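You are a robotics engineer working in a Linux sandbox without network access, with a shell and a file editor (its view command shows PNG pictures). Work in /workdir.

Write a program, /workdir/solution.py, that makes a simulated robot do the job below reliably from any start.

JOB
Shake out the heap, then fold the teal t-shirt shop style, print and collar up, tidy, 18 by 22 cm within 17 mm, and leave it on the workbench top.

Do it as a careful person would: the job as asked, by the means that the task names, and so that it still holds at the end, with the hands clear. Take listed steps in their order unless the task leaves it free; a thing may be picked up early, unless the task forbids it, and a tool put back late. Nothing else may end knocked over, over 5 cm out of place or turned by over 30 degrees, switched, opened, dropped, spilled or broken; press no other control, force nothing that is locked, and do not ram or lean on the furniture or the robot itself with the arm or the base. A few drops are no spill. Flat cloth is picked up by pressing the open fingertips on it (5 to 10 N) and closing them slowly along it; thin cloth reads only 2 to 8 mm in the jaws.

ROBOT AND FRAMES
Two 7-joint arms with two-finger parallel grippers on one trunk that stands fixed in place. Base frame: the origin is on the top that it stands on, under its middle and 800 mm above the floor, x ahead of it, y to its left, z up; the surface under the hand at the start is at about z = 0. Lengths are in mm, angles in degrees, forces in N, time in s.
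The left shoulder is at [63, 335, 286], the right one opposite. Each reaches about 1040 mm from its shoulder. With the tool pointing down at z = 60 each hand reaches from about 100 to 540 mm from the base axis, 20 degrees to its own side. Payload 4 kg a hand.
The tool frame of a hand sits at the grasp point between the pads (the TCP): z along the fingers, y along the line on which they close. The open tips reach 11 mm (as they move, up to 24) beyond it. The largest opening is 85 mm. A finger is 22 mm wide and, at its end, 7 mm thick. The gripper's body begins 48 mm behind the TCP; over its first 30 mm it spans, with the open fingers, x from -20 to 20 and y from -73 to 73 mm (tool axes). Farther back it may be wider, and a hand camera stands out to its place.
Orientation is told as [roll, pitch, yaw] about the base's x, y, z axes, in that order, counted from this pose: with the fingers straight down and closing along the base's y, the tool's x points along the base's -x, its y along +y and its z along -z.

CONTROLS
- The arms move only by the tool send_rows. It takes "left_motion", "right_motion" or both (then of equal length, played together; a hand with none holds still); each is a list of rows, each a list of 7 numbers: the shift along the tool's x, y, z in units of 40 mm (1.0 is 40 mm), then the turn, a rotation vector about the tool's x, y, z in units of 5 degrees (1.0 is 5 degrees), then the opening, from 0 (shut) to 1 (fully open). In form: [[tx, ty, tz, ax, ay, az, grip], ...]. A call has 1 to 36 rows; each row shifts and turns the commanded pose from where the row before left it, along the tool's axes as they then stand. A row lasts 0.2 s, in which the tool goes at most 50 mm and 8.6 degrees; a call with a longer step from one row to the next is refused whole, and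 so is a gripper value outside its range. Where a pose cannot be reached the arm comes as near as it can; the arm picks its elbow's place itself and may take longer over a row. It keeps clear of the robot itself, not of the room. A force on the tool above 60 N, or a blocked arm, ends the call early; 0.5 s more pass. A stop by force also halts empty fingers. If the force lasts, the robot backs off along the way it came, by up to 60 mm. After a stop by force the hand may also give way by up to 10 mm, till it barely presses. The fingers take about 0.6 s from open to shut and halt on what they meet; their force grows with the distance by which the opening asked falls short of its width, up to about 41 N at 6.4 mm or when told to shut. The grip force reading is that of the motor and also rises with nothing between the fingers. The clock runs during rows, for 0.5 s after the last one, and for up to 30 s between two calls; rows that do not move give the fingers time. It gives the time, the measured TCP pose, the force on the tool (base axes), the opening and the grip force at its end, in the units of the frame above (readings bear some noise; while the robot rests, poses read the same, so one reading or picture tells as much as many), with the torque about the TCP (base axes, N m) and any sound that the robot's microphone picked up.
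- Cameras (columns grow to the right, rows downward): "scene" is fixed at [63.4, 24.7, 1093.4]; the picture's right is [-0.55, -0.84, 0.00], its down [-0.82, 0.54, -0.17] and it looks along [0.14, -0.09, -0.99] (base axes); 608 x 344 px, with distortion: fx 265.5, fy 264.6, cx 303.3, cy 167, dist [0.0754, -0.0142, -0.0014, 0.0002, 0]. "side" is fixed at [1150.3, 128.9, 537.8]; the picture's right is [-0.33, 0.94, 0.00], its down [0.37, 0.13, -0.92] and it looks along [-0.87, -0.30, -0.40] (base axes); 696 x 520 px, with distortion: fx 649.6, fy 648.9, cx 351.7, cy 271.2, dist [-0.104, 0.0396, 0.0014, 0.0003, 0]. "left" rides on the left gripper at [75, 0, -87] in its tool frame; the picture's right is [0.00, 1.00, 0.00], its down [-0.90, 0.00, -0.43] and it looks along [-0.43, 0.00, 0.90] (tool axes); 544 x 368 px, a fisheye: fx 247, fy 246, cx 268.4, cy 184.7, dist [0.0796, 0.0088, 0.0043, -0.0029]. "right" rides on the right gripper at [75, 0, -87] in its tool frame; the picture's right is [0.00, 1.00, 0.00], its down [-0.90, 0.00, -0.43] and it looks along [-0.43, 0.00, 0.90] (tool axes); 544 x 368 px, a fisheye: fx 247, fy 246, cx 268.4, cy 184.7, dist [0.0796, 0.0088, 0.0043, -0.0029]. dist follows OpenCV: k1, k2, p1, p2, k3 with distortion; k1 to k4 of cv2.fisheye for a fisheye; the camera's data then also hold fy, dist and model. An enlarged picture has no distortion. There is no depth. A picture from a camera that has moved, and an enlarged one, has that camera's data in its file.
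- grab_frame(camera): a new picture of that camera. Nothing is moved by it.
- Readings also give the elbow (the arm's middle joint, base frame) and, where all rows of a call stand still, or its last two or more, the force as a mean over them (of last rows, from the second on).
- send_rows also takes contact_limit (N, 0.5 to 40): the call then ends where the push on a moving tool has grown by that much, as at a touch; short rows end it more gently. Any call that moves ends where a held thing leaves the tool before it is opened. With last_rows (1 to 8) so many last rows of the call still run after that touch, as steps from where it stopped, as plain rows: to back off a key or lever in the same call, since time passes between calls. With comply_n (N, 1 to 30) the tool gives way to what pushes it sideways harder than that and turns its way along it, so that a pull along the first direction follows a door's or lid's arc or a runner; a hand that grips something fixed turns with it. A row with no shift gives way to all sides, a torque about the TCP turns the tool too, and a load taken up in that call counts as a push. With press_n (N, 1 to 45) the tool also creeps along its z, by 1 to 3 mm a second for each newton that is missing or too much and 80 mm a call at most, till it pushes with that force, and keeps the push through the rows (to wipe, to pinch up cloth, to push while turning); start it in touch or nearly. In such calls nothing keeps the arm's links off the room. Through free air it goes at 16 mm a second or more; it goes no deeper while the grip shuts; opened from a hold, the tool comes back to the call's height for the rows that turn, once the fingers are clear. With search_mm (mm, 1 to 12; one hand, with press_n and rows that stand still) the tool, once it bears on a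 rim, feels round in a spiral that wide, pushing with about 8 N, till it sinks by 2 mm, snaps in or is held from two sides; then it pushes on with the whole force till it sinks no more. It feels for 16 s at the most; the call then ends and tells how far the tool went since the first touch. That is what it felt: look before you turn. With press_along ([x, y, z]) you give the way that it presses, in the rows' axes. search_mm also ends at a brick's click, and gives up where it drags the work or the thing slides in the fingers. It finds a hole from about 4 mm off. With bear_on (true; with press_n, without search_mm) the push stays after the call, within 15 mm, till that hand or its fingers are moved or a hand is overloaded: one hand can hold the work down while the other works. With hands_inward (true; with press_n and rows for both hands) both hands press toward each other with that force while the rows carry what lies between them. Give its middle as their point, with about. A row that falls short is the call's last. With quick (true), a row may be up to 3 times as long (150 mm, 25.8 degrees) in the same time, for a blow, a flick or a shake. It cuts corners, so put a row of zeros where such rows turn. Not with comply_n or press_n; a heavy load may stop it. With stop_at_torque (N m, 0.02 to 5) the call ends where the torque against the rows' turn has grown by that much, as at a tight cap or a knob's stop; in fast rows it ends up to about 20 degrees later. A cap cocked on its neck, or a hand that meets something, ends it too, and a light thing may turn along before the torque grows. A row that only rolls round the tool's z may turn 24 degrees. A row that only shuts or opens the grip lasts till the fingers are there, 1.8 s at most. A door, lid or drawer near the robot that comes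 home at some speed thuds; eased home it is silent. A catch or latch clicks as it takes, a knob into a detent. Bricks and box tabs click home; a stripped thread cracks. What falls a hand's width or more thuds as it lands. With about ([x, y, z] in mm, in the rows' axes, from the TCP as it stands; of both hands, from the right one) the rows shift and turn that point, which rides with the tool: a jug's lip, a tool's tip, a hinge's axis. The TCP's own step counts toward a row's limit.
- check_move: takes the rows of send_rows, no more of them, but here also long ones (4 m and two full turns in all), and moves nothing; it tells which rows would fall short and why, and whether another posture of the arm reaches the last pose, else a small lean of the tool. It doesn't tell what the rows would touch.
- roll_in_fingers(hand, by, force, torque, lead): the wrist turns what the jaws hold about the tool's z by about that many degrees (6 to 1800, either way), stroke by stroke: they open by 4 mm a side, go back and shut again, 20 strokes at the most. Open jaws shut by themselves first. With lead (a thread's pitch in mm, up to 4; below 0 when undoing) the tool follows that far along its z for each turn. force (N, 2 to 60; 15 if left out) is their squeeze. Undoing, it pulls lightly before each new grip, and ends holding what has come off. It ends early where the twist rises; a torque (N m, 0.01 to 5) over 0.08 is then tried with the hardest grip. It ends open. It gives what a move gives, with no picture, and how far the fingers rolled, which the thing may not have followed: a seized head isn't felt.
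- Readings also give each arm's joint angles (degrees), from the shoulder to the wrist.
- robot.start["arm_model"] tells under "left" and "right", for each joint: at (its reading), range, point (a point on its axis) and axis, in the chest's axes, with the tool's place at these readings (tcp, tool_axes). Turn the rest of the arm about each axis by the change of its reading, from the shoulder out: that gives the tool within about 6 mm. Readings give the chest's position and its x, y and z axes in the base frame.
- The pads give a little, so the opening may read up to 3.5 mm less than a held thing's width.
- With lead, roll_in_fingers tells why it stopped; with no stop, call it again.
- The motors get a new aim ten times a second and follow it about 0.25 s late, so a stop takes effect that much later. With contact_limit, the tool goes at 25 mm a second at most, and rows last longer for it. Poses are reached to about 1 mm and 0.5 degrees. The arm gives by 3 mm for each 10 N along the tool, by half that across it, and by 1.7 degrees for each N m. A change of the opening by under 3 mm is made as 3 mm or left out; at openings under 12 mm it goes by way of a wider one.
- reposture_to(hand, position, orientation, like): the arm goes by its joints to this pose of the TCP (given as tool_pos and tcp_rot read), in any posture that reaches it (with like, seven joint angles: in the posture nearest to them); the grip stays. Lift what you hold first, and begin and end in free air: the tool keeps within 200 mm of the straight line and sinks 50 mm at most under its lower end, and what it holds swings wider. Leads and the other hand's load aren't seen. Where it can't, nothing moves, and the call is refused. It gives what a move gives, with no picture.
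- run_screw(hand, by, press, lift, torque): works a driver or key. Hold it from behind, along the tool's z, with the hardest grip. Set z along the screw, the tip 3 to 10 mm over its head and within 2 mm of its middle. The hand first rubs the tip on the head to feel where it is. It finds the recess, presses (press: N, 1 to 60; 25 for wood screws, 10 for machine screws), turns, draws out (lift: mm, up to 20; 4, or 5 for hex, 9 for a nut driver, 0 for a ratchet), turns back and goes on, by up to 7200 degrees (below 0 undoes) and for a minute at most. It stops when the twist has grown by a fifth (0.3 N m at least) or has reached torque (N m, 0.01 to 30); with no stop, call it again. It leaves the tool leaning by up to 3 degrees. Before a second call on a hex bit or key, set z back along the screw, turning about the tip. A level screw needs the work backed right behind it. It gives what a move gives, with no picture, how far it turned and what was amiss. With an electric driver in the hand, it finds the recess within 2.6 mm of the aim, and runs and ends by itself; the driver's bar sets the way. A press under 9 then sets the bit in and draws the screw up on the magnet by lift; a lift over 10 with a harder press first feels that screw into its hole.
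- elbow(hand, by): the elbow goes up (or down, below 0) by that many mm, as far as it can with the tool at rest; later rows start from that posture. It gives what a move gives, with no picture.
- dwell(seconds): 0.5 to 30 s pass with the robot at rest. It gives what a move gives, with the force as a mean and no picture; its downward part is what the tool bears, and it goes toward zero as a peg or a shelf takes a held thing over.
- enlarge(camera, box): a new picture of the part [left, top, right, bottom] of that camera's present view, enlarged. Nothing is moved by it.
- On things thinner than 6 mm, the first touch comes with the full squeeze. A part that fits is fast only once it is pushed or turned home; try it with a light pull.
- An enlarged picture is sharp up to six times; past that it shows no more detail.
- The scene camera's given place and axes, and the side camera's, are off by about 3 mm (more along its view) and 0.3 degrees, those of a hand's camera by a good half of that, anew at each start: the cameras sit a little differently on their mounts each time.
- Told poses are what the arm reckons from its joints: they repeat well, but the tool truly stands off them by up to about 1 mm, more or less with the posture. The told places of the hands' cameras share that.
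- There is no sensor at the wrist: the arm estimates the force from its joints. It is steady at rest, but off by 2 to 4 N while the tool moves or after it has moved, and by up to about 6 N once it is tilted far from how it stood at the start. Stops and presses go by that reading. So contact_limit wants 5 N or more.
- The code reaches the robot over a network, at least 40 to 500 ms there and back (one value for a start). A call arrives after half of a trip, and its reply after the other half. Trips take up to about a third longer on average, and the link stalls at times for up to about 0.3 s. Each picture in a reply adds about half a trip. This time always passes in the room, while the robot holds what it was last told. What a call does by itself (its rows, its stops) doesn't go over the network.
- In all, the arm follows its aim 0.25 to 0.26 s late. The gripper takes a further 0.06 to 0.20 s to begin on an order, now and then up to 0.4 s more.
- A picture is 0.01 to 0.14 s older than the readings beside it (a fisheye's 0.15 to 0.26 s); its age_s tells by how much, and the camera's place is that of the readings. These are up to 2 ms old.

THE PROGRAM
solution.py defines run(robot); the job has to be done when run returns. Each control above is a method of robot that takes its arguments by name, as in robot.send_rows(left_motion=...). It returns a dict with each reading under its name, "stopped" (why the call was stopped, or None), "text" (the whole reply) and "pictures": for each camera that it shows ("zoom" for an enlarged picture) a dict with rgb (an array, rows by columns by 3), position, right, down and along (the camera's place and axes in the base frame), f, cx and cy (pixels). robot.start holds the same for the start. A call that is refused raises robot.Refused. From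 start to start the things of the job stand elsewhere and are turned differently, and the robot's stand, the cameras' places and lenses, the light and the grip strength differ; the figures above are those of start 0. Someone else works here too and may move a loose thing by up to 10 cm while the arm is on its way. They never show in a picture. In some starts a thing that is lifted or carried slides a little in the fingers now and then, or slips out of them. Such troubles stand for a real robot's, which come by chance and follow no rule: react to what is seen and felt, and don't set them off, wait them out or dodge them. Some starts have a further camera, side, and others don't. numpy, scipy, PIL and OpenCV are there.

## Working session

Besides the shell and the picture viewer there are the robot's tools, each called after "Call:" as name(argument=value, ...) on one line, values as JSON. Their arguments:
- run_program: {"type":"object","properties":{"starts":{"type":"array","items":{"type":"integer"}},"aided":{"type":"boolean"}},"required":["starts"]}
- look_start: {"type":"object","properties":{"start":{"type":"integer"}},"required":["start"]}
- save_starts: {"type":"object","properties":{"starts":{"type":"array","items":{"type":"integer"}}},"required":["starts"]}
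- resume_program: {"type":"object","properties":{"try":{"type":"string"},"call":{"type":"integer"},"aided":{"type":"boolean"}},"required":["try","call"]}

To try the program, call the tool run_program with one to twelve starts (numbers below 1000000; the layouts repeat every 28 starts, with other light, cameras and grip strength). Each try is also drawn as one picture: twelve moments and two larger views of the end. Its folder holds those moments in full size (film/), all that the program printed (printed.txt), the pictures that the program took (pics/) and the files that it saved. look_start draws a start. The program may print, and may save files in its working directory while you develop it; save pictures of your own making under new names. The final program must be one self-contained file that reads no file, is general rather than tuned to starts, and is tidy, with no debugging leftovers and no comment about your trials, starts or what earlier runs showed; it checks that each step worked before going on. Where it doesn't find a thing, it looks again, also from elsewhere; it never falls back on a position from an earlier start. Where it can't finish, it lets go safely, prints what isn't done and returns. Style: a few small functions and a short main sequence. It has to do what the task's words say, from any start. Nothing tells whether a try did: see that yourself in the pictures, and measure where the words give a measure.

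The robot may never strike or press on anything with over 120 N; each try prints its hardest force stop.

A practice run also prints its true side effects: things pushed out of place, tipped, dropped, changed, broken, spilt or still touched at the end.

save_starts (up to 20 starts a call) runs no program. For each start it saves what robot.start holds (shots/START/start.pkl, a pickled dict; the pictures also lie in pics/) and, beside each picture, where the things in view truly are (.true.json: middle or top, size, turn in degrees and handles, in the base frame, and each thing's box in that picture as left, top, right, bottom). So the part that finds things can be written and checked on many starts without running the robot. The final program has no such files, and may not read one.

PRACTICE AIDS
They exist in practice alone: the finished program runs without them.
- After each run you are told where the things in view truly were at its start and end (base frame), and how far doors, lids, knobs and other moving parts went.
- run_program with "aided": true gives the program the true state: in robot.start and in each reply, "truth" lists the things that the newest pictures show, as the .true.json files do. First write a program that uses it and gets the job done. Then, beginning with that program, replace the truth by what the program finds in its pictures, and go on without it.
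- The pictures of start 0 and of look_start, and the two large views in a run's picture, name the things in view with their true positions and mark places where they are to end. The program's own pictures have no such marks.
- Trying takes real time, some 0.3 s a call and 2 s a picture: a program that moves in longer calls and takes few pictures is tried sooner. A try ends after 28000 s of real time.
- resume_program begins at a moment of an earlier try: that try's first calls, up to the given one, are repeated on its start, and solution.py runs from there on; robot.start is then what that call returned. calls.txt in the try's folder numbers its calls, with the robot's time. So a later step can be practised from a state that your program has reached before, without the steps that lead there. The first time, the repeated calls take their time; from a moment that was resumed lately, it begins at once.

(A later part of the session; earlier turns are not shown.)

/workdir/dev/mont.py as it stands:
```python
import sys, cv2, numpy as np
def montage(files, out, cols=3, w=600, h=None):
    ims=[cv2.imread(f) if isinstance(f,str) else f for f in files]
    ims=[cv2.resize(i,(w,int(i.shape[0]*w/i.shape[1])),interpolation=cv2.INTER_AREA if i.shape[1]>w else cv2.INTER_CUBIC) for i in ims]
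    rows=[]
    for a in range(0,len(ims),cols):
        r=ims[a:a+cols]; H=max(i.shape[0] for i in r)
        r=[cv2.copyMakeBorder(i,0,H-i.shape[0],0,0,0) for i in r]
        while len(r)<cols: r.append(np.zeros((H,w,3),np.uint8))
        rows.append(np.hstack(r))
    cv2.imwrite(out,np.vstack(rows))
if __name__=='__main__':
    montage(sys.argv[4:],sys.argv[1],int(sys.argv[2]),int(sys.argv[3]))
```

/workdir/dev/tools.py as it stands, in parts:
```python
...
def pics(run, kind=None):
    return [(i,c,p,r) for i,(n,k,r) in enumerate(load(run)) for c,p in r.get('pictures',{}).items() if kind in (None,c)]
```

```bash
cd /workdir; cat dev/act.py dev/main.py dev/log.py dev/x6.py dev/build.sh
```

```text
# ---------------------------------------------------------------- handling the cloth

LIMIT = 380    # the highest cost of a step that is still tried
ROCK, HEM_EXTRA, STILL = 45, 250, 1


def shortening(opening):
    """How far the fingertips draw back as they open."""
    return 13.3 * (opening / OPEN) ** 2.8


class Worker:
    def __init__(self, robot):
        self.robot, self.arms, self.bench = robot, Arms(robot), Bench()
        self.planner = Planner(self.arms, self.bench)
        self.cloth = None
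        self.pinched = []

    def travel(self, goals, busy=None):
        """Takes empty hands to their goals. A hand without one is parked clear of the other's places."""
        arms, planner = self.arms, self.planner
        busy = np.array([p[:3] for p in goals.values()]) if busy is None else busy
        goals = {h: goals[h] if h in goals else planner.parking(h, busy) for h in HANDS}
        first, second = sorted(HANDS, key=lambda h: planner.crowding(
            *(goals[h][:3] if each == h else arms.now(each)[:3] for each in HANDS)))
        if not arms.swing(first, goals[first]):
            arms.swing(second, planner.parking(second, np.linspace(arms.now(first), goals[first], 5)[:, :3]))
            if not arms.swing(first, goals[first]):
                arms.circle(first, goals[first])
        if not arms.swing(second, goals[second]):
            arms.circle(second, goals[second])

    def view_of(self, target, turn=0):
        goals = self.planner.viewpoints(target, turn)
        self.travel(goals)
        self.arms.follow({h: [p] for h, p in goals.items()})
        return View([self.robot.grab_frame(camera=c)["pictures"][c] for c in ("scene", *goals)], self.arms.bodies())

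    def survey(self):
        """Finds the shirt and maps the bare bench around it and between the arms."""
        pictures = self.robot.start["pictures"]
        first = View([pictures[c] for c in ("scene", *HANDS)], self.arms.bodies())
        self.cloth = self.bench.find_cloth(first)
        if self.cloth is not None:
            self.bench.add(first, self.cloth)
        second = self.view_of(np.array([280.0, 0.0]))
        self.cloth = self.bench.find_cloth(second) if self.cloth is None else self.cloth
        sight = self.look()
        self.bench.add(second, self.cloth)
        return sight

    def look(self):
        for attempt, elsewhere in enumerate([(300, 0), (400, 450), (400, -450), (100, 750), (100, -750), (300, 0)]):
            with contextlib.suppress(Trouble):
                view = self.view_of(np.array(elsewhere, float) if self.cloth is None else self.cloth, 7 * attempt)
                self.cloth = self.bench.find_cloth(view)
                sight = None if self.cloth is None else Sight(view, self.cloth)
                if sight and sight.area > 12000 and sight.hidden < 0.08 + 0.1 * attempt:
                    self.cloth = sight.middle
                    self.bench.add(view, self.cloth)
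                    return sight
        raise Lost("the shirt is not to be seen")

    def worn(self, *spots):
        """A cost that keeps the hands from trying the same pinch over and over."""
        return sum(4 * over(40 - norm(spot[:2] - before)) for spot in spots for before in self.pinched)

    def pinch(self, ways, outwards, height=18):
        """Presses the open fingertips on the cloth where the ways begin, and closes them along it.

        The finger that stands farther in stays in its place, so that the cloth is not drawn along.
        """
        arms, starts, inward = self.arms, {}, {}
        for (hand, way), outward in zip(ways.items(), outwards):
            closing = toward(way[0, 3] + 90)
            inward[hand] = at(-closing * (outward @ closing) / 2, 0)
            starts[hand] = way[0] + pose(-PINCH * inward[hand], 0, opening=PINCH)
            self.pinched.append(way[0, :2])
        self.travel({h: arms.reach(h, at(p, 150), p[3], p[4:6], PINCH) for h, p in starts.items()},
                    np.vstack([*ways.values()])[:, :3])
        arms.follow({h: [p + pose(UP * z, 0) for z in (110, 85, 65, 48, 32, height)] for h, p in starts.items()})
        for hand, p in starts.items():
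            if not arms.follow({hand: [p - pose(UP * 14, 0)]}, step=5, contact_limit=6):
                raise Trouble("the fingers did not meet the bench")
        openings = np.append(np.linspace(PINCH, 0, 9)[1:], 0)
        rises = shortening(PINCH) - shortening(openings) - 1.1
        arms.follow({h: arms.now(h) + pose(np.outer(PINCH - openings, inward[h]) + np.outer(rises, UP), 0,
                                           opening=openings - PINCH) for h in ways})
        if not all(arms.holds(h) for h in ways):
            raise Trouble("the fingers closed on nothing")

    def carry(self, ways, part=slice(None), **options):
        """Takes the hands along a part of their ways, leaning them further where the arms' reach needs it."""
        return self.arms.follow({h: [self.arms.reach(h, p[:3], p[3], p[4:6]) for p in way[part]]
                                 for h, way in ways.items()}, **options)

    def release(self, hands, onward):
        """Opens the fingers, slips them off the cloth's edge and lifts them."""
        ways = {}
        for hand in hands:
            p = self.arms.now(hand)
            rise = 0.4 * np.abs(p[4:6] @ toward(p[3] + 90))
            ways[hand] = [self.arms.reach(hand, p[:3] + at(onward[:2] * ahead, up + rise), p[3], p[4:6], opening)
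                          for ahead, up, opening in ((1, 1, 18), (2, 4, 36), (4, 8, 36), (30, 28, 36), (30, 130, 36))]
        with contextlib.suppress(Trouble):
            self.arms.follow(ways, step=30)

    def shake(self, hands, stroke, times):
        down = {h: np.append(self.arms.tool(h)[1].T @ (-stroke * UP / 40), [0, 0, 0, 0]) for h in hands}
        stopped = self.arms.send({h: [row.tolist(), (-row).tolist()] * times for h, row in down.items()}, quick=True)
        if stopped:
            raise Trouble(stopped)

    def let_go(self, hand):
        p = self.arms.now(hand)
        with contextlib.suppress(Trouble):
            self.arms.follow({hand: [self.arms.reach(hand, at(p, z), p[3], p[4:6], PINCH)
                                     for z in (p[2] + 2, p[2] + 4, p[2] + 6, max(p[2] + 8, 200))]})

    def put_down(self):
        """Lets go of whatever is held, low over the bare bench, and lifts the hands."""
        arms = self.arms
        first, last = sorted(HANDS, key=lambda h: (arms.holds(h), self.bench.room_at(arms.now(h))))
        self.let_go(first)
        p = arms.now(last)
        if arms.holds(last) and p[2] > 100:
            spots = self.bench.grid.xy[self.bench.room > 60]
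            costs = (self.planner.effort(last, at(spots, 100)) + 0.3 * norm(spots - p[:2])
                     + over(130 - self.bench.room_at(spots)) + over(250 - norm(spots - arms.now(first)[:2])))
            self.cloth = spots[np.argmin(costs)]
            with contextlib.suppress(Trouble):
                self.carry({last: pose(at([self.cloth] * 2, (p[2], 90)), p[3])})
        self.let_go(last)

    def shake_out(self, sight, tips):
        """Lifts the shirt by one of some tips, shakes it, and draws it out with that tip toward the tip's hand."""
        arms, planner = self.arms, self.planner

        def cost(choice):
            hand, point, blunt, _ = choice
            spot = at(sight.tip(point)[0], 0)
            return planner.effort(hand, spot) + 600 * blunt - 0.3 * norm(point - sight.middle) + self.worn(spot)

        hand, point, _, head_hand = min(((h, *tip) for h in HANDS for tip in tips), key=cost)
        spot, outward = sight.tip(point)
        hang, frame = planner.strip(hand, spot, head_hand)
        tail, head = place(frame, [(0, -STRIP), (0, 0)])
        onward = unit(head - tail)
        path = np.array([at(spot, 0), at(spot, 200), at(hang, HANG), at(tail + 40 * onward, STRIP - 60),
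                         at(tail + 200 * onward, 240), at(head, 10)])
        if norm(hang - tail) > 150:
            path[3:5, 2] = 250, 150
        bearings = arms.bearing(hand, path)
        first = planner.grip(hand, pose(path, 0), outward, bearings - bearings[0])
        way = {hand: pose(path, planner.grip(hand, first[-1:], onward)[0, 3] + bearings - bearings[-1])}
        way[hand][:2], way[hand][2, 3] = first[:2], bearings[2] + 180
        self.pinch(way, [outward], 24)
        self.carry(way, slice(1, 3))
        arms.raise_elbows()
        self.shake([hand], 70, 3)
        self.carry(way, slice(3, 4))
        arms.raise_elbows()
        self.carry(way, slice(4, None), step=36)
        self.release([hand], onward)
        self.cloth = (head + tail) / 2

    def stretch(self, ways, first):
        """Draws the hands apart till the cloth is taut, and widens the rest of their ways to suit."""
        arms, span = self.arms, ways["left"][first, :3] - ways["right"][first, :3]
        away = {"left": pose(unit(span), 0), "right": pose(-unit(span), 0)}
        self.carry({h: way + 70 * away[h] for h, way in ways.items()}, [first], step=8, contact_limit=5)
        for hand in HANDS:
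            ways[hand][first:] += away[hand] * (norm(arms.now("left")[:2] - arms.now("right")[:2]) - 16 - norm(span)) / 2

    def lay(self, corners, paths, frame, stretch=False):
        """Lifts the shirt by two corners, shakes it, and lays it down along two paths in a frame."""
        spots, outwards = zip(*corners)
        laid = [place(frame, path) for path in paths]
        *leads, turns = turning(at(spots, 200), [path[0] for path in laid])
        turns = np.concatenate([[0, 0], turns, np.full(len(laid[0]), turns[-1] + turns[0])])
        ways = self.planner.ways([np.vstack([at(spot, 0), at(spot, 120), *parts]) for spot, *parts in zip(spots, leads, laid)],
                                 outwards, turns)
        self.pinch(ways, outwards)
        self.carry(ways, slice(1, 7))
        self.arms.raise_elbows()
        if stretch:
            self.stretch(ways, 7)
        else:
            self.shake(HANDS, 50, 2)
        self.carry(ways, [7])
        self.shake(HANDS, 50, 2)
        self.carry(ways, slice(8, None), step=35)
        self.release(HANDS, unit(laid[0][-1, :2] - laid[0][-2, :2]))
        self.cloth = np.mean([path[3, :2] for path in laid], 0)

    def spread_by_ends(self, sight, pairs, sleeve_hand):
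        """Holds the drawn-out shirt by two far ends, so that it falls open. Tells whether a pair was in reach."""
        planner = self.planner
        orders = [[sight.tip(point) for point in pair[::step]] for pair in pairs for step in (1, -1)]
        costs = [planner.paths(*(at([spot], 0) for spot, _ in order)) + self.worn(*(spot for spot, _ in order))
                 for order in orders]
        if min(costs) > LIMIT + 100:
            return False
        corners = orders[np.argmin(costs)]
        held = np.array([spot for spot, _ in corners])
        shape = np.vstack([along(both_sides([(235, 0), (190, -260), (90, -310)]), 50),
                           np.mgrid[-150:151:75, -225:-74:75].reshape(2, -1).T])
        plans = []
        for side in (1, -1):
            grips = np.array([(side, 0), (-side, 0)]) * min(0.5 * norm(held[0] - held[1]), 200)
            paths, tail = laying(grips, shape), np.sign(grips[HANDS.index(other(sleeve_hand)), 0])
            later = {sleeve_hand: [(tail * 100, -270, 0)], other(sleeve_hand): [(tail * 215, 0, 0)]}

            def cost(frames, rough):
                then = planner.paths(*(place(frames, later[h]) for h in HANDS), rough)
                return planner.lay(frames, paths, held, rough) + np.minimum(0.5 * then, 120)

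            frames, costs = planner.places(shape, cost, count=120)
            plans.append((costs.min(), frames[np.argmin(costs)], paths))
        cost, frame, paths = min(plans, key=lambda plan: plan[0])
        note(f"ends cost {cost:.0f} goal {frame.round()}")
        self.lay(corners, paths, frame, stretch=True)
        return True

    def holds_of(self, sight, frame):
        """The pairs of corners by which the shirt can be laid: cost, corners, grips and tilt, left hand first."""
        for (marks, stretches), mirror, extra, tilt in ((SIDE_HOLD, 1, 0, ROCK), (SIDE_HOLD, MIRROR, 0, ROCK),
                                                        (HEM_HOLD, 1, HEM_EXTRA, 0)):
            points = [sight.corner(frame, mark[0]) for mark in marks * mirror]
            plain = [sight.matches(frame, stretch * mirror) for stretch in stretches]
            if max(plain) > 0.6 and all(point is not None for point in points):
                for step in (1, -1):
                    corners = [sight.tip(point) for point in points[::step]]
                    held = [spot for spot, _ in corners]
                    reach = self.planner.paths(*at(held, 0)[:, None])
                    note(f"hold {within(frame, held).round().tolist()} reach {reach:.0f} plain {np.round(plain, 2).tolist()}")
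                    if reach < LIMIT:
                        yield (0.5 * reach + extra + 300 * (1 - np.mean(plain)) + self.worn(*held), corners,
                               grips_at(marks * mirror)[::step], tilt * step)

    def lay_flat(self, sight, frame):
        """Lays the shirt out by a side or by its hem, on its print if it can. Tells whether it did."""
        planner, plans, holds = self.planner, [], list(self.holds_of(sight, frame))
        frames, folding = planner.fold_places() if holds else ((), ())
        flips = (MIRROR, 1) if sight.print_area() > 2000 else (1, MIRROR)
        for extra, corners, grips, tilt in holds:
            for flip, face_up in zip(flips, (0, 500)):
                paths = laying(grips * flip, COVER, tilt)
                costs = planner.lay(frames, paths, [spot for spot, _ in corners])
                best = np.argmin(costs + folding)
                note(f"option {(grips * flip).round().tolist()} extra {extra:.0f} up {face_up} lay {costs[best]:.0f} folding {folding[best]:.0f} goal {frames[best].round()}")
                if costs[best] < LIMIT:
                    plans.append((extra + face_up + costs[best] + folding[best], corners, paths, frames[best]))
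        if plans:
            note(f"chosen {min(plans, key=lambda plan: plan[0])[3].round()}")
            self.lay(*min(plans, key=lambda plan: plan[0])[1:])
        return bool(plans)

    def fold(self, frame, fold):
        """Pinches the cloth where two paths begin and carries it over along them."""
        paths = [place(frame, path) for path in fold]
        paths = min(paths, paths[::-1], key=lambda order: self.planner.paths(*order))
        note(f"fold cost {self.planner.paths(*paths):.0f} from {[p[0, :2].round().tolist() for p in fold]} to {[p[-1, :2].round().tolist() for p in fold]}")
        if self.planner.paths(*paths) > LIMIT + 100:
            raise Trouble("the fold is out of reach")
        onward = unit(paths[0][-1, :2] - paths[0][0, :2])
        ways = self.planner.ways(paths, [-onward] * 2)
        self.pinch(ways, [-onward] * 2)
        self.carry(ways, slice(1, None), step=30)
        self.release(HANDS, onward)


# ---------------------------------------------------------------- the job

def lies_flat(sight, frame):
    low, high = sight.bounds(frame)
    note(f"body {sight.matches(frame, BODY):.2f} low {low.round()} high {high.round()}")
    return sight.matches(frame, BODY) > 0.8 and min(-low[0], high[0]) > SLEEVES and sight.print_area() < 300


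def tips_to_lift(sight, frame, known, sleeve_hand):
    """The silhouette's tips, each with a cost and the hand that is to get it. Plain corners of the shirt come first."""
    for point, blunt in sight.tips():
        local = within(frame, point)
        near = RIM[norm(RIM - local) < 90]
        plain = known and len(near) > 10 and sight.matches(frame, near)
        yield point, blunt - plain, other(sleeve_hand) if plain and local[1] < -300 else sleeve_hand


def diagonals(sight, frame):
    if not DIAGONAL or sight.matches(frame, HEM_HOLD[1][0]) < 0.7 or sight.bounds(frame)[1][1] > -50:
        return []
    pairs = [[sight.corner(frame, HEM_CORNER[0] * m), sight.corner(frame, SLEEVE[0] * m * MIRROR)] for m in (1, MIRROR)]
    return [pair for pair in pairs if pair[0] is not None and pair[1] is not None]


def flatten(worker, sight, sleeve_hand):
    """Shakes the shirt out until it lies flat on its print."""
    drawn_out = False
    for _ in range(ROUNDS):
        frame = sight.fit(RIM)
        known = sight.matches(frame, RIM) > 0.36 and sight.area > 65000
        note(f"area {sight.area} share {sight.matches(frame, RIM):.2f} print {sight.print_area()} folding - {sleeve_hand}", sight, frame)
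        if lies_flat(sight, frame):
            return sight, frame
        if worker.arms.reading["time_s"] > DEADLINE:
            break
        try:
            if known and diagonals(sight, frame) and worker.spread_by_ends(sight, diagonals(sight, frame), sleeve_hand):
                drawn_out = False
            elif known and worker.lay_flat(sight, frame):
                drawn_out = False
            elif drawn_out and norm(np.subtract(*sight.ends())) > 400 and worker.spread_by_ends(sight, [sight.ends()], sleeve_hand):
                drawn_out = False
            else:
                worker.shake_out(sight, list(tips_to_lift(sight, frame, known, sleeve_hand)))
                drawn_out = True
        except Trouble as trouble:
            print("Starting a step over:", str(trouble)[:80])
            worker.put_down()
        sight = worker.look()
    raise Trouble("the shirt does not lie flat")


def find_again(worker, frame, folds_made):
    """Looks at the shirt and finds its frame anew, near a given one."""
    sight = worker.look()
    frame = sight.squared(frame) if folds_made > 1 else sight.fit(BODY[BODY[:, 0] < 60], frame)
    low, high = sight.bounds(frame)
    note(f"rect {(high - low).round()} low {low.round()} high {high.round()} fill {sight.area / (high - low).prod():.2f} print {sight.print_area()} frame {frame.round()}", sight, frame)
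    return sight, frame


def next_fold(sight, frame, folds_made):
    """The paths of the next fold: one side onto the back, the other side, then the collar's end onto the hem."""
    def grips(*marks):
        return within(frame, [sight.edge(frame, mark)[0] for mark in marks])

    if folds_made == 0:
        return side_fold(grips(SLEEVE, HEM_SIDE), WIDTH / 2)
    if folds_made == 1:
        return side_fold(grips(SLEEVE * MIRROR, HEM_SIDE * MIRROR), sight.bounds(frame)[1][0] - WIDTH)
    return top_fold(grips(SHOULDER, SHOULDER * MIRROR))


def fold_up(worker, sight, frame):
    for made in range(3):
        worker.fold(frame, next_fold(sight, frame, made))
        sight, frame = find_again(worker, frame, made + 1)
    low, high = sight.bounds(frame)
    print("size", (high - low).round(), f"fill {sight.area / (high - low).prod():.2f}")


def run(robot):
    robot = instrument(robot)
    worker = Worker(robot)
    try:
        sight = worker.survey()
        fold_up(worker, *flatten(worker, sight, worker.planner.sleeve_hand()))
        note("end", robot.grab_frame(camera="side") and None) if "side" in robot.start["pictures"] else 0
    except (Trouble, Lost) as trouble:
        print("Not done:", str(trouble)[:80])
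        worker.put_down()


ROUNDS, DEADLINE, SLEEVES, DIAGONAL = 12, 1e9, 205, 0


import pickle, time
LOG = None
class Logged:
    def __init__(s, robot):
        s.r = robot; s.start = robot.start; s.Refused = robot.Refused; s.t0 = time.time(); s.n = 0; s.k = 0; s.truth = None; s.t = 0
        s.f = open('log.pkl', 'wb'); pickle.dump(('start', {}, dict(robot.start)), s.f); s.txt = open('log.txt', 'w')
    def say(s, *a): print(*a, file=s.txt, flush=True)
    def __getattr__(s, name):
        def call(**kw):
            try:
                r = getattr(s.r, name)(**kw)
            except s.Refused as e:
                s.say('REFUSED', name, kw.get('hand'), np.round(kw.get('position', 0)), e); raise
            s.n += 1; s.t = r.get('time_s') or s.t
            pickle.dump((name, kw, dict(r)), s.f); s.f.flush()
            line = f"#{s.n} {name} t={r.get('time_s')} real={time.time()-s.t0:.0f} " + ' '.join(f'{k}={len(v) if "motion" in k else np.round(v).astype(int).tolist() if isinstance(v, list) else v}' for k, v in kw.items() if k != 'orientation')
            if r.get('stopped'): line += f" STOP={r['stopped'][:100]}"
            for h in ('left', 'right'):
                if h + '_tool_pos' in r and (h + '_motion' in kw or kw.get('hand') == h):
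                    line += f"\n     {h[0]} p={r[h+'_tool_pos']} r={[round(x) for x in r[h+'_tcp_rot']]} F={r[h+'_force']} w={r[h+'_gripper_width']} g={r[h+'_grip_force']} q={[round(x) for x in r[h+'_joint angles']]}"
            extra = [l for l in r.get('text', '').split('\n') if not l.startswith(('left_', 'right_', 'chest', 'time_s', 'stopped in')) and 'joints allow' not in l]
            if extra and name not in ('grab_frame', 'enlarge'): line += '\n     ' + ' | '.join(extra)[:300]
            for t in r.get('truth', []):
                if 'shirt' in t['name']: s.truth = t
            s.say(line)
            return r
        return call
def note(text, sight=None, frame=None):
    if LOG is None: return
    LOG.say(f'NOTE #{LOG.n} t={LOG.t}', text)
    if sight is not None:
        LOG.k += 1
        if LOG.truth:
            t = LOG.truth; c = np.array(t['corners'])[:, :2]
            LOG.say(f"TRUTH open={t.get('lies_open')} top={t['top_z']} size={norm(c - np.roll(c, 1, 0)).round()[:2]}", {k: v for k, v in t.items() if k not in ('name', 'box', 'corners', 'lies_open', 'top_z')})
        pickle.dump((text, sight.view.pictures, sight.grid.origin + 510, frame, LOG.truth, LOG.n), open(f'sight{LOG.k:02d}.pkl', 'wb'))
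def snap(worker, hand, rad=90):
    p = LOG.start['pictures'].get('side') or SIDE_CAM.setdefault('p', None) or SIDE_CAM.__setitem__('p', LOG.grab_frame(camera='side')['pictures']['side']) or SIDE_CAM['p']
    P = worker.arms.now(hand)[:3] - UP * (rad - 90); (u, v), r = project(p, P), p['f'] * rad / ((P - p['position']) @ p['along']); H, W = p['rgb'].shape[:2]
    if r < u < W - r and r < v < H - r:
        LOG.enlarge(camera='side', box=[float(x) for x in (max(0, u - 1.3 * r), v - r, min(W, u + 1.3 * r), v + r)])
SIDE_CAM = {}
def instrument(robot):
    global LOG
    LOG = Logged(robot)
    init = Sight.__init__
    def keep(s, view, middle): init(s, view, middle); s.view = view
    Sight.__init__ = keep
    def logged(cls, name):
        f = getattr(cls, name)
        def g(*a, **k):
            t = time.process_time(); r = f(*a, **k); LOG.say('PLAN', name, str(r).replace('\n', ' ')[:60], f'{time.process_time() - t:.1f}s'); return r
        setattr(cls, name, g)
    np.set_printoptions(precision=0, suppress=True)
    for n in ('strip', 'fold_places'): logged(Planner, n)
    if 'variant' in globals(): variant(robot)
    return LOG
IDS = {0: (549, -244), 1: (169, -573), 2: (123, -67), 3: (582, -325), 4: (496, -242), 5: (586, -296), 6: (77, 850), 7: (511, -254), 8: (39, 843), 9: (47, 808), 10: (481, -174), 11: (519, -224), 12: (614, -310), 13: (580, -326), 14: (164, -96), 15: (419, -230), 16: (368, 545), 17: (46, 836), 18: (528, -258), 19: (513, -303), 20: (586, -309), 21: (52, 805), 22: (488, -166), 23: (423, -245), 24: (408, -227), 25: (64, 812), 26: (531, -237), 27: (441, -222)}
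def start_id(robot):
    c = [t for t in robot.start['truth'] if 'shirt' in t['name']][0]['centre'][:2]
    return min(IDS, key=lambda s: norm(np.subtract(IDS[s], c)))
def variant(robot):
    global ROCK, DIAGONAL, INSET, TIP_INSET, DEADLINE
    s = start_id(robot)
    DEADLINE = 350
    ROCK, DIAGONAL, INSET, TIP_INSET, hem = {
        0: (45, 0, 26, 32, 0), 3: (60, 0, 22, 26, 0), 5: (0, 1, 30, 32, 0), 12: (30, 0, 26, 32, 1),
        4: (45, 0, 22, 32, 0), 10: (45, 1, 26, 26, 0), 2: (60, 0, 30, 32, 0), 7: (0, 0, 26, 32, 0),
        11: (45, 0, 26, 26, 0), 16: (30, 0, 26, 32, 0), 6: (45, 0, 26, 32, 0), 13: (45, 0, 26, 38, 0)}[s]
    print('variant', s, ROCK, DIAGONAL, INSET, TIP_INSET, hem)
    holds, shake = Worker.holds_of, Worker.shake
    def holds_of(w, sight, frame):
        global HEM_EXTRA
        HEM_EXTRA = -400 if hem and sight.bounds(frame)[1][1] < -50 else 600
        return holds(w, sight, frame)
    def shaken(w, hands, *a):
        shake(w, hands, *a)
        if len(hands) == 2 and 'side' in robot.start['pictures']: w.robot.grab_frame(camera='side')
    Worker.holds_of, Worker.shake = holds_of, shaken
#!/bin/sh
cd /workdir/dev
if [ "$1" = final ]; then cat motion.py vision.py shirt.py paths.py plan.py act.py main.py | grep -v '^ *note(\|instrument(robot)' > ../solution.py
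else cat motion.py vision.py shirt.py paths.py plan.py act.py main.py log.py $1 > ../solution.py; fi
```

```bash
cd /workdir; cat dev/sights.py dev/close.py dev/tools.py; rm -f v/a.png; python3 dev/sights.py 8 010_start0 010_start3 010_start5 010_start12 010_start11 010_start13
```

```text
from tools import *
exec(''.join(open(f'dev/{n}.py').read() for n in ('motion','vision','shirt')))
def sight_of(f):
    text,pictures,mid,frame,truth,n=pickle.load(open(f,'rb')); v=View([],None); v.pictures=pictures
    return Sight(v,mid),v,text,frame,truth,n
def draw(f,half=330,overlay=True):
    s,v,text,frame,truth,n=sight_of(f)
    g=Grid(s.middle,2*half,2*half/400); acc=np.zeros((g.count,g.count,3)); w=np.zeros((g.count,g.count,1))
    for (rgb,clear,_),(p,_) in zip(v.layers(g,4),v.pictures):
        k=clear[...,None]*(1 if p.get('model')=='fisheye' else .01); acc+=k*rgb; w+=k
    im=(acc/(w+1e-9)).astype(np.uint8)[...,::-1].copy()
    if overlay and frame is not None and not text.startswith('rect'):
        pts=along(OUTLINE,12); m=np.abs(s.depth_at(place(frame,pts)))<8
        for q,k in zip(g.cells(place(frame,pts)),m): cv2.circle(im,tuple(q.astype(int)),1,(0,255,0) if k else (0,0,255),-1)
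    im=np.ascontiguousarray(np.rot90(im[::-1]))
    words=text.split()
    t=(f"{words[3]} f{words[7]}" if words[0]=='area' else text[5:17])+(f" o{truth.get('lies_open')} z{truth['top_z']:.0f}" if truth else '')
    cv2.putText(im,f"{f.split('start')[1].split('/')[0]} #{n} {t}",(4,22),0,0.7,(0,255,255),2)
    return im
if __name__=='__main__':
    cols=int(sys.argv[1]); ims=[]
    for run in sys.argv[2:]:
        run,_,sel=run.partition(':'); fs=sorted(glob.glob(f'runs/{run}/sight*.pkl'))
        if sel: fs=eval(f'fs[{sel}]')
        row=[draw(f) for f in fs]; ims+=row+[np.zeros_like(row[0])]*(-len(row)%cols)
    montage(ims,'v/a.png',cols,1700//cols)
from sights import *
# args: cols half run:index[:camidx] ... shirt-frame aligned raw view from one hand camera
cols,half=int(sys.argv[1]),float(sys.argv[2]); ims=[]
for a in sys.argv[3:]:
    run,i,*rest=a.split(':'); f=sorted(glob.glob(f'runs/{run}/sight*.pkl'))[int(i)]
    s,v,text,frame,truth,n=sight_of(f); cy=float(rest[0]) if rest else -200; asp=float(rest[1]) if len(rest)>1 else 1
    x,y=np.meshgrid(np.arange(-half,half,1.),np.arange(cy+half*asp,cy-half*asp,-1.)); P=at(place(frame,np.stack([x,y],-1).reshape(-1,2)).reshape(x.shape+(2,)),4)
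    im=np.zeros(x.shape+(3,),np.uint8); order=sorted(v.pictures,key=lambda pc:(pc[0].get('model')=='fisheye',cv2.remap(pc[1],project(pc[0],P).astype('f4'),None,0).sum()))
    for p,c in order:
        m=project(p,P).astype('f4'); k=cv2.remap(c,m,None,0)>0; im[k]=cv2.remap(p['rgb'],m,None,cv2.INTER_CUBIC)[k]
    im=np.clip(im[...,::-1]*(125/np.median(im[...,1][is_teal(im)])),0,255).astype(np.uint8).copy()
    for q in along(OUTLINE,14): cv2.circle(im,(int(q[0]+half),int(cy+half*asp-q[1])),1,(0,0,255),-1)
    for k,q in enumerate(truth['own_corners'] if truth else []):
        w=within(frame,np.array(q)[None])[0]; c=(int(w[0]+half),int(cy+half*asp-w[1])); cv2.circle(im,c,4,(255,0,255),-1); cv2.putText(im,f'{k}:{q[2]:.0f}',(c[0]+5,c[1]),0,0.5,(255,0,255),1)
    cv2.putText(im,f"{run[9:]} #{n}",(4,22),0,0.7,(0,255,255),2); ims.append(im)
montage(ims,'v/a.png',cols,min(1700//cols,int(2*half)))
import pickle, sys, glob, json, os
sys.path.insert(0,'/workdir/dev')
from mont import montage
import numpy as np, cv2
np.set_printoptions(precision=1, suppress=True, linewidth=170)
def load(run):
    out=[]
    with open(f'/workdir/runs/{run}/log.pkl','rb') as f:
        while True:
            try: out.append(pickle.load(f))
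            except EOFError: return out
def pics(run, kind=None):
    return [(i,c,p,r) for i,(n,k,r) in enumerate(load(run)) for c,p in r.get('pictures',{}).items() if kind in (None,c)]
```

View /workdir/v/a.png

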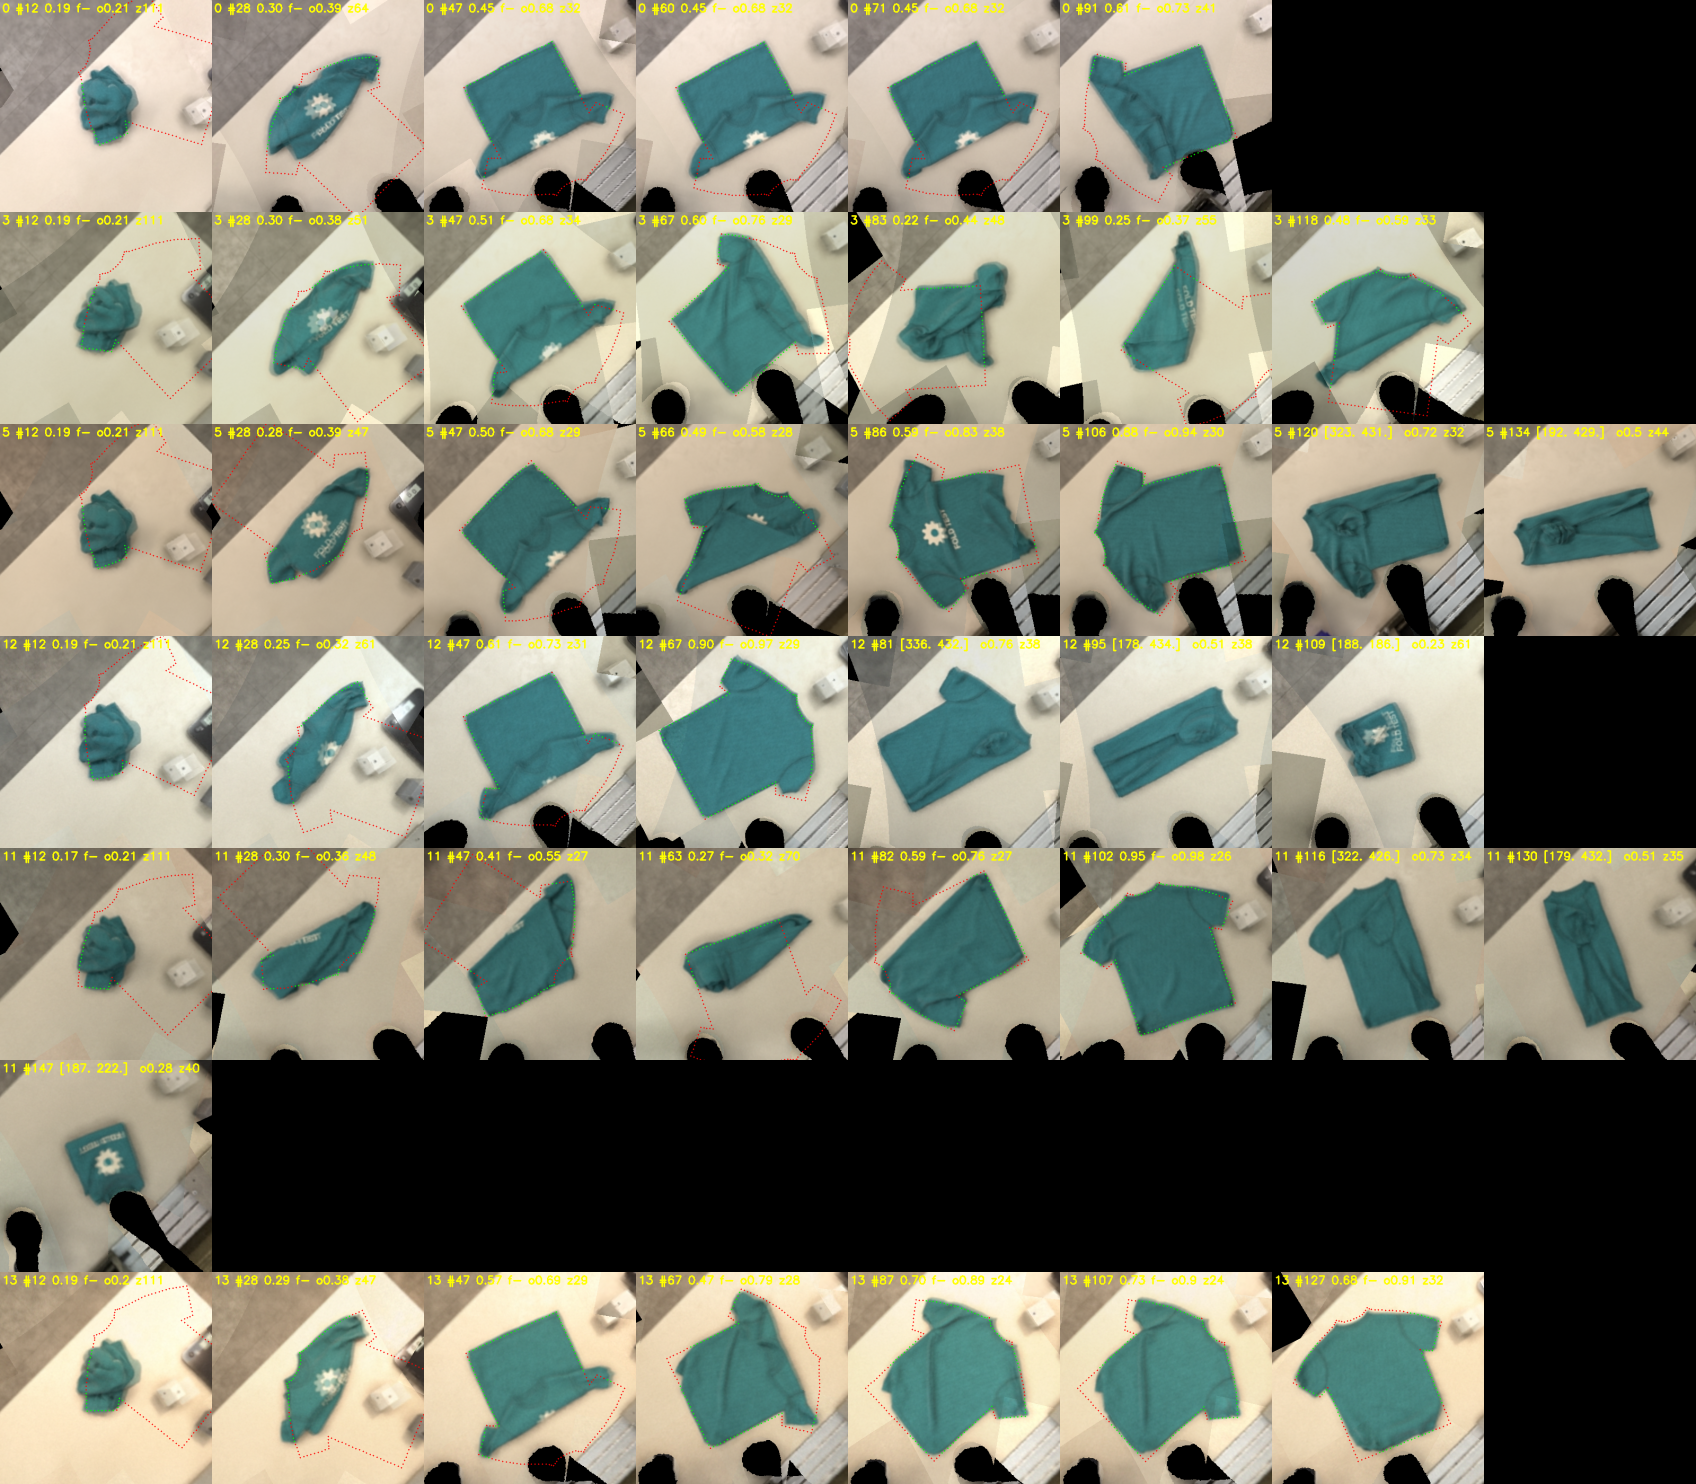

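```bash
cd /workdir; rm -f v/a.png; python3 dev/sights.py 8 010_start7 010_start10 010_start2 010_start16 010_start4 010_start6
```

```text
(no output)
```

View /workdir/v/a.png

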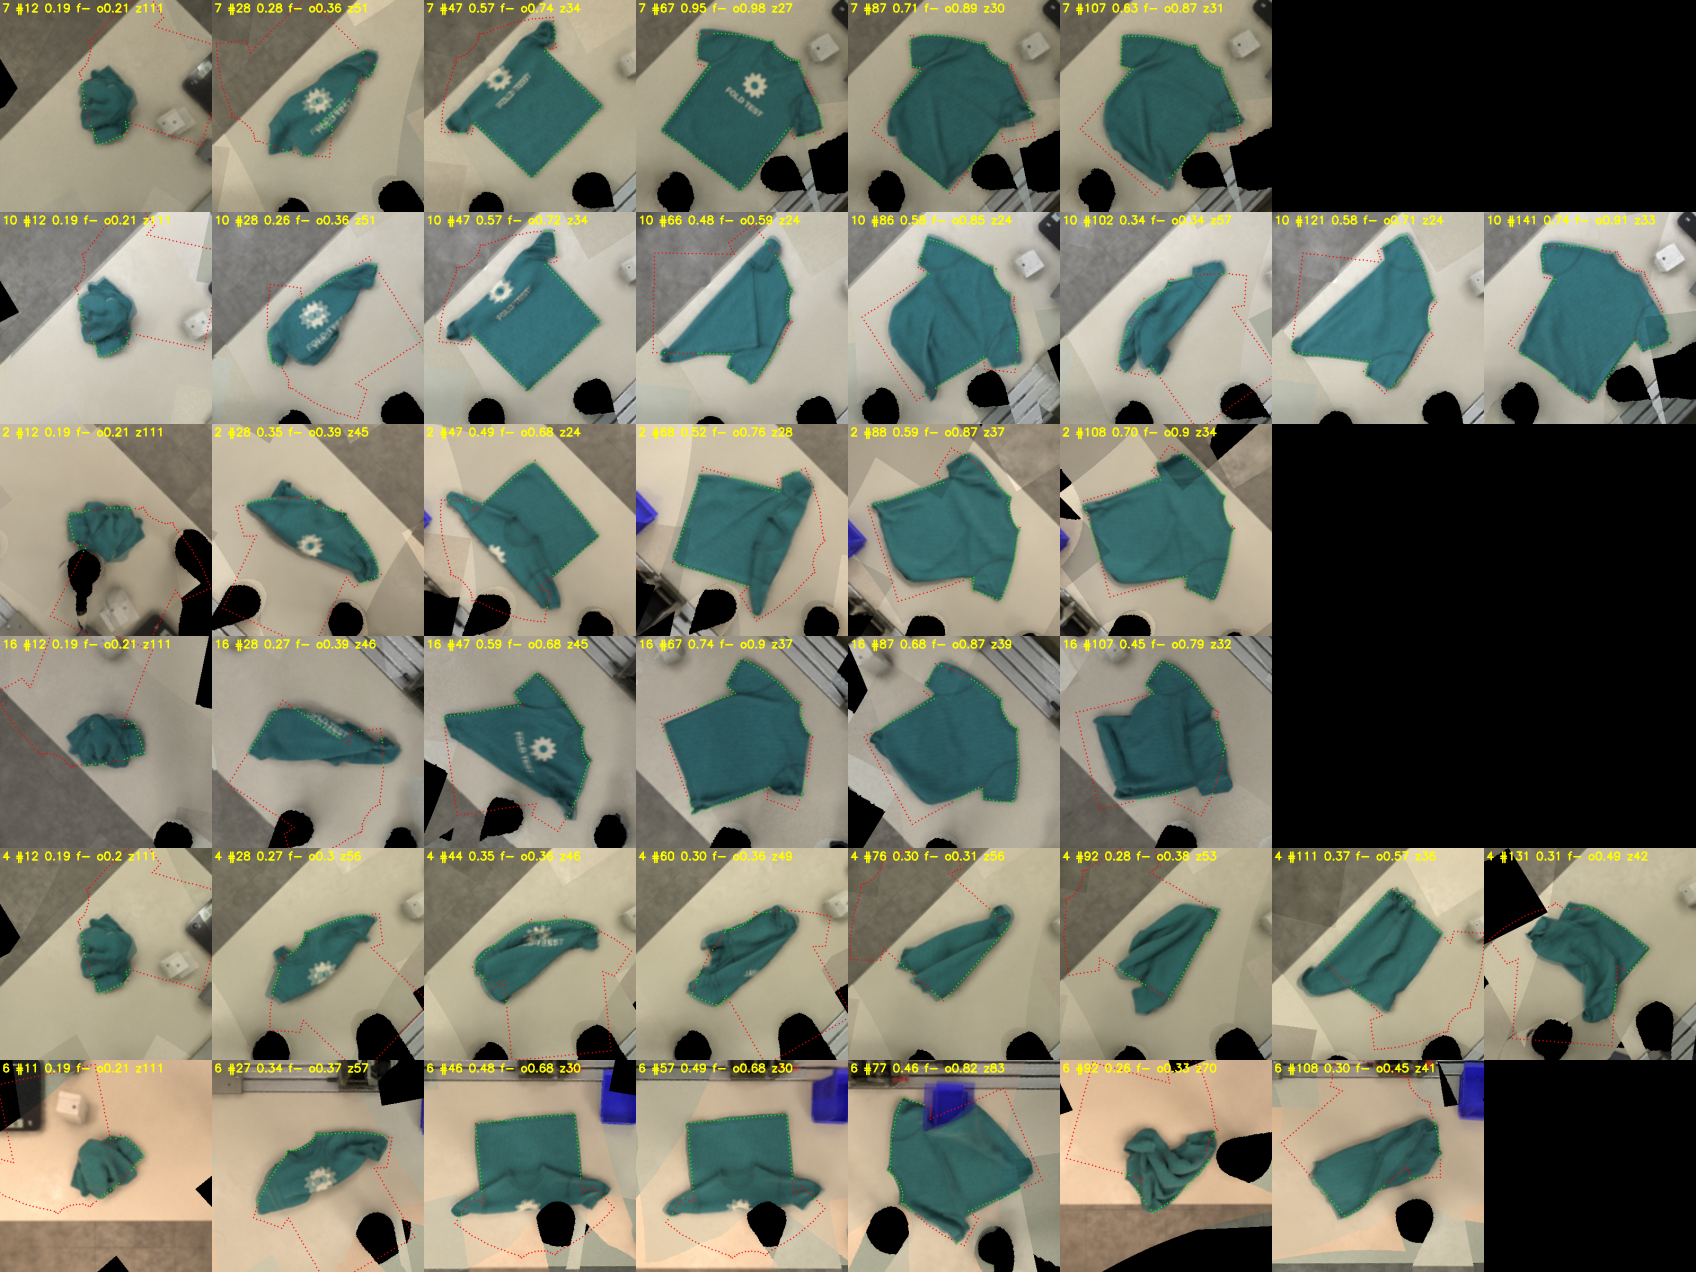

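```bash
cd /workdir; cat > dev/t17.py <<'EOF'
from tools import *
ims=[]
cols=int(sys.argv[1])
for run in sys.argv[2:]:
    row=[]
    for i,c,p,r in pics(run,'side'):
        if i==0: continue
        im=p['rgb'][...,::-1].copy(); cv2.putText(im,f"{run[9:]} #{i}",(4,32),0,1.1,(0,255,255),2); row.append(im)
    print(run,len(row))
    if row: ims+=row+[np.zeros_like(row[0])]*(-len(row)%cols)
montage(ims,'v/a.png',cols,1800//cols)
EOF
rm -f v/a.png; python3 dev/t17.py 5 010_start7 010_start13 010_start10 010_start12 010_start2 010_start16 010_start11 010_start5 010_start0 010_start3
```

```text
010_start7 7
010_start13 9
010_start10 7
010_start12 4
010_start2 7
010_start16 7
010_start11 5
010_start5 6
010_start0 4
010_start3 4
```

View /workdir/v/a.png

```text
read_image /workdir/v/a.png failed: ret.returncode=1, ret.stderr=b'convert: the picture is 1800x4288 pixels; each side may be at most 4096\n'
```

```bash
cd /workdir; cat > dev/t17.py <<'EOF'
from tools import *
ims=[]
cols=int(sys.argv[1])
for run in sys.argv[2:]:
    row=[]
    for i,c,p,r in pics(run,'side'):
        if i==0: continue
        im=p['rgb']; rgb=im.astype(float); t=(rgb[...,1]-rgb[...,0]>0.12*(rgb[...,1]+rgb[...,0])+4)&(abs(rgb[...,1]-rgb[...,2])<0.14*(rgb[...,1]+rgb[...,2])+2)
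        t=cv2.morphologyEx(t.astype('u1'),cv2.MORPH_OPEN,np.ones((5,5)))
        ys,xs=np.nonzero(t)
        if len(xs)<50: continue
        h=int(max(np.ptp(xs),np.ptp(ys))/2*1.25)+10; cx,cy=(xs.min()+xs.max())//2,(ys.min()+ys.max())//2
        im=cv2.copyMakeBorder(im[...,::-1],400,400,400,400,0)[cy-h+400:cy+h+400,cx-h+400:cx+h+400]; im=cv2.resize(im,(400,400),interpolation=cv2.INTER_CUBIC)
        cv2.putText(im,f"{run[9:]} #{i}",(4,32),0,1.1,(0,255,255),2); row.append(im)
    print(run,len(row))
    if row: ims+=row+[np.zeros_like(row[0])]*(-len(row)%cols)
montage(ims,'v/a.png',cols,1800//cols)
EOF
rm -f v/a.png; python3 dev/t17.py 9 010_start7 010_start13 010_start10 010_start12 010_start2 010_start16 010_start11 010_start5
```

```text
010_start7 7
010_start13 9
010_start10 7
010_start12 4
010_start2 7
010_start16 7
010_start11 5
010_start5 6
```

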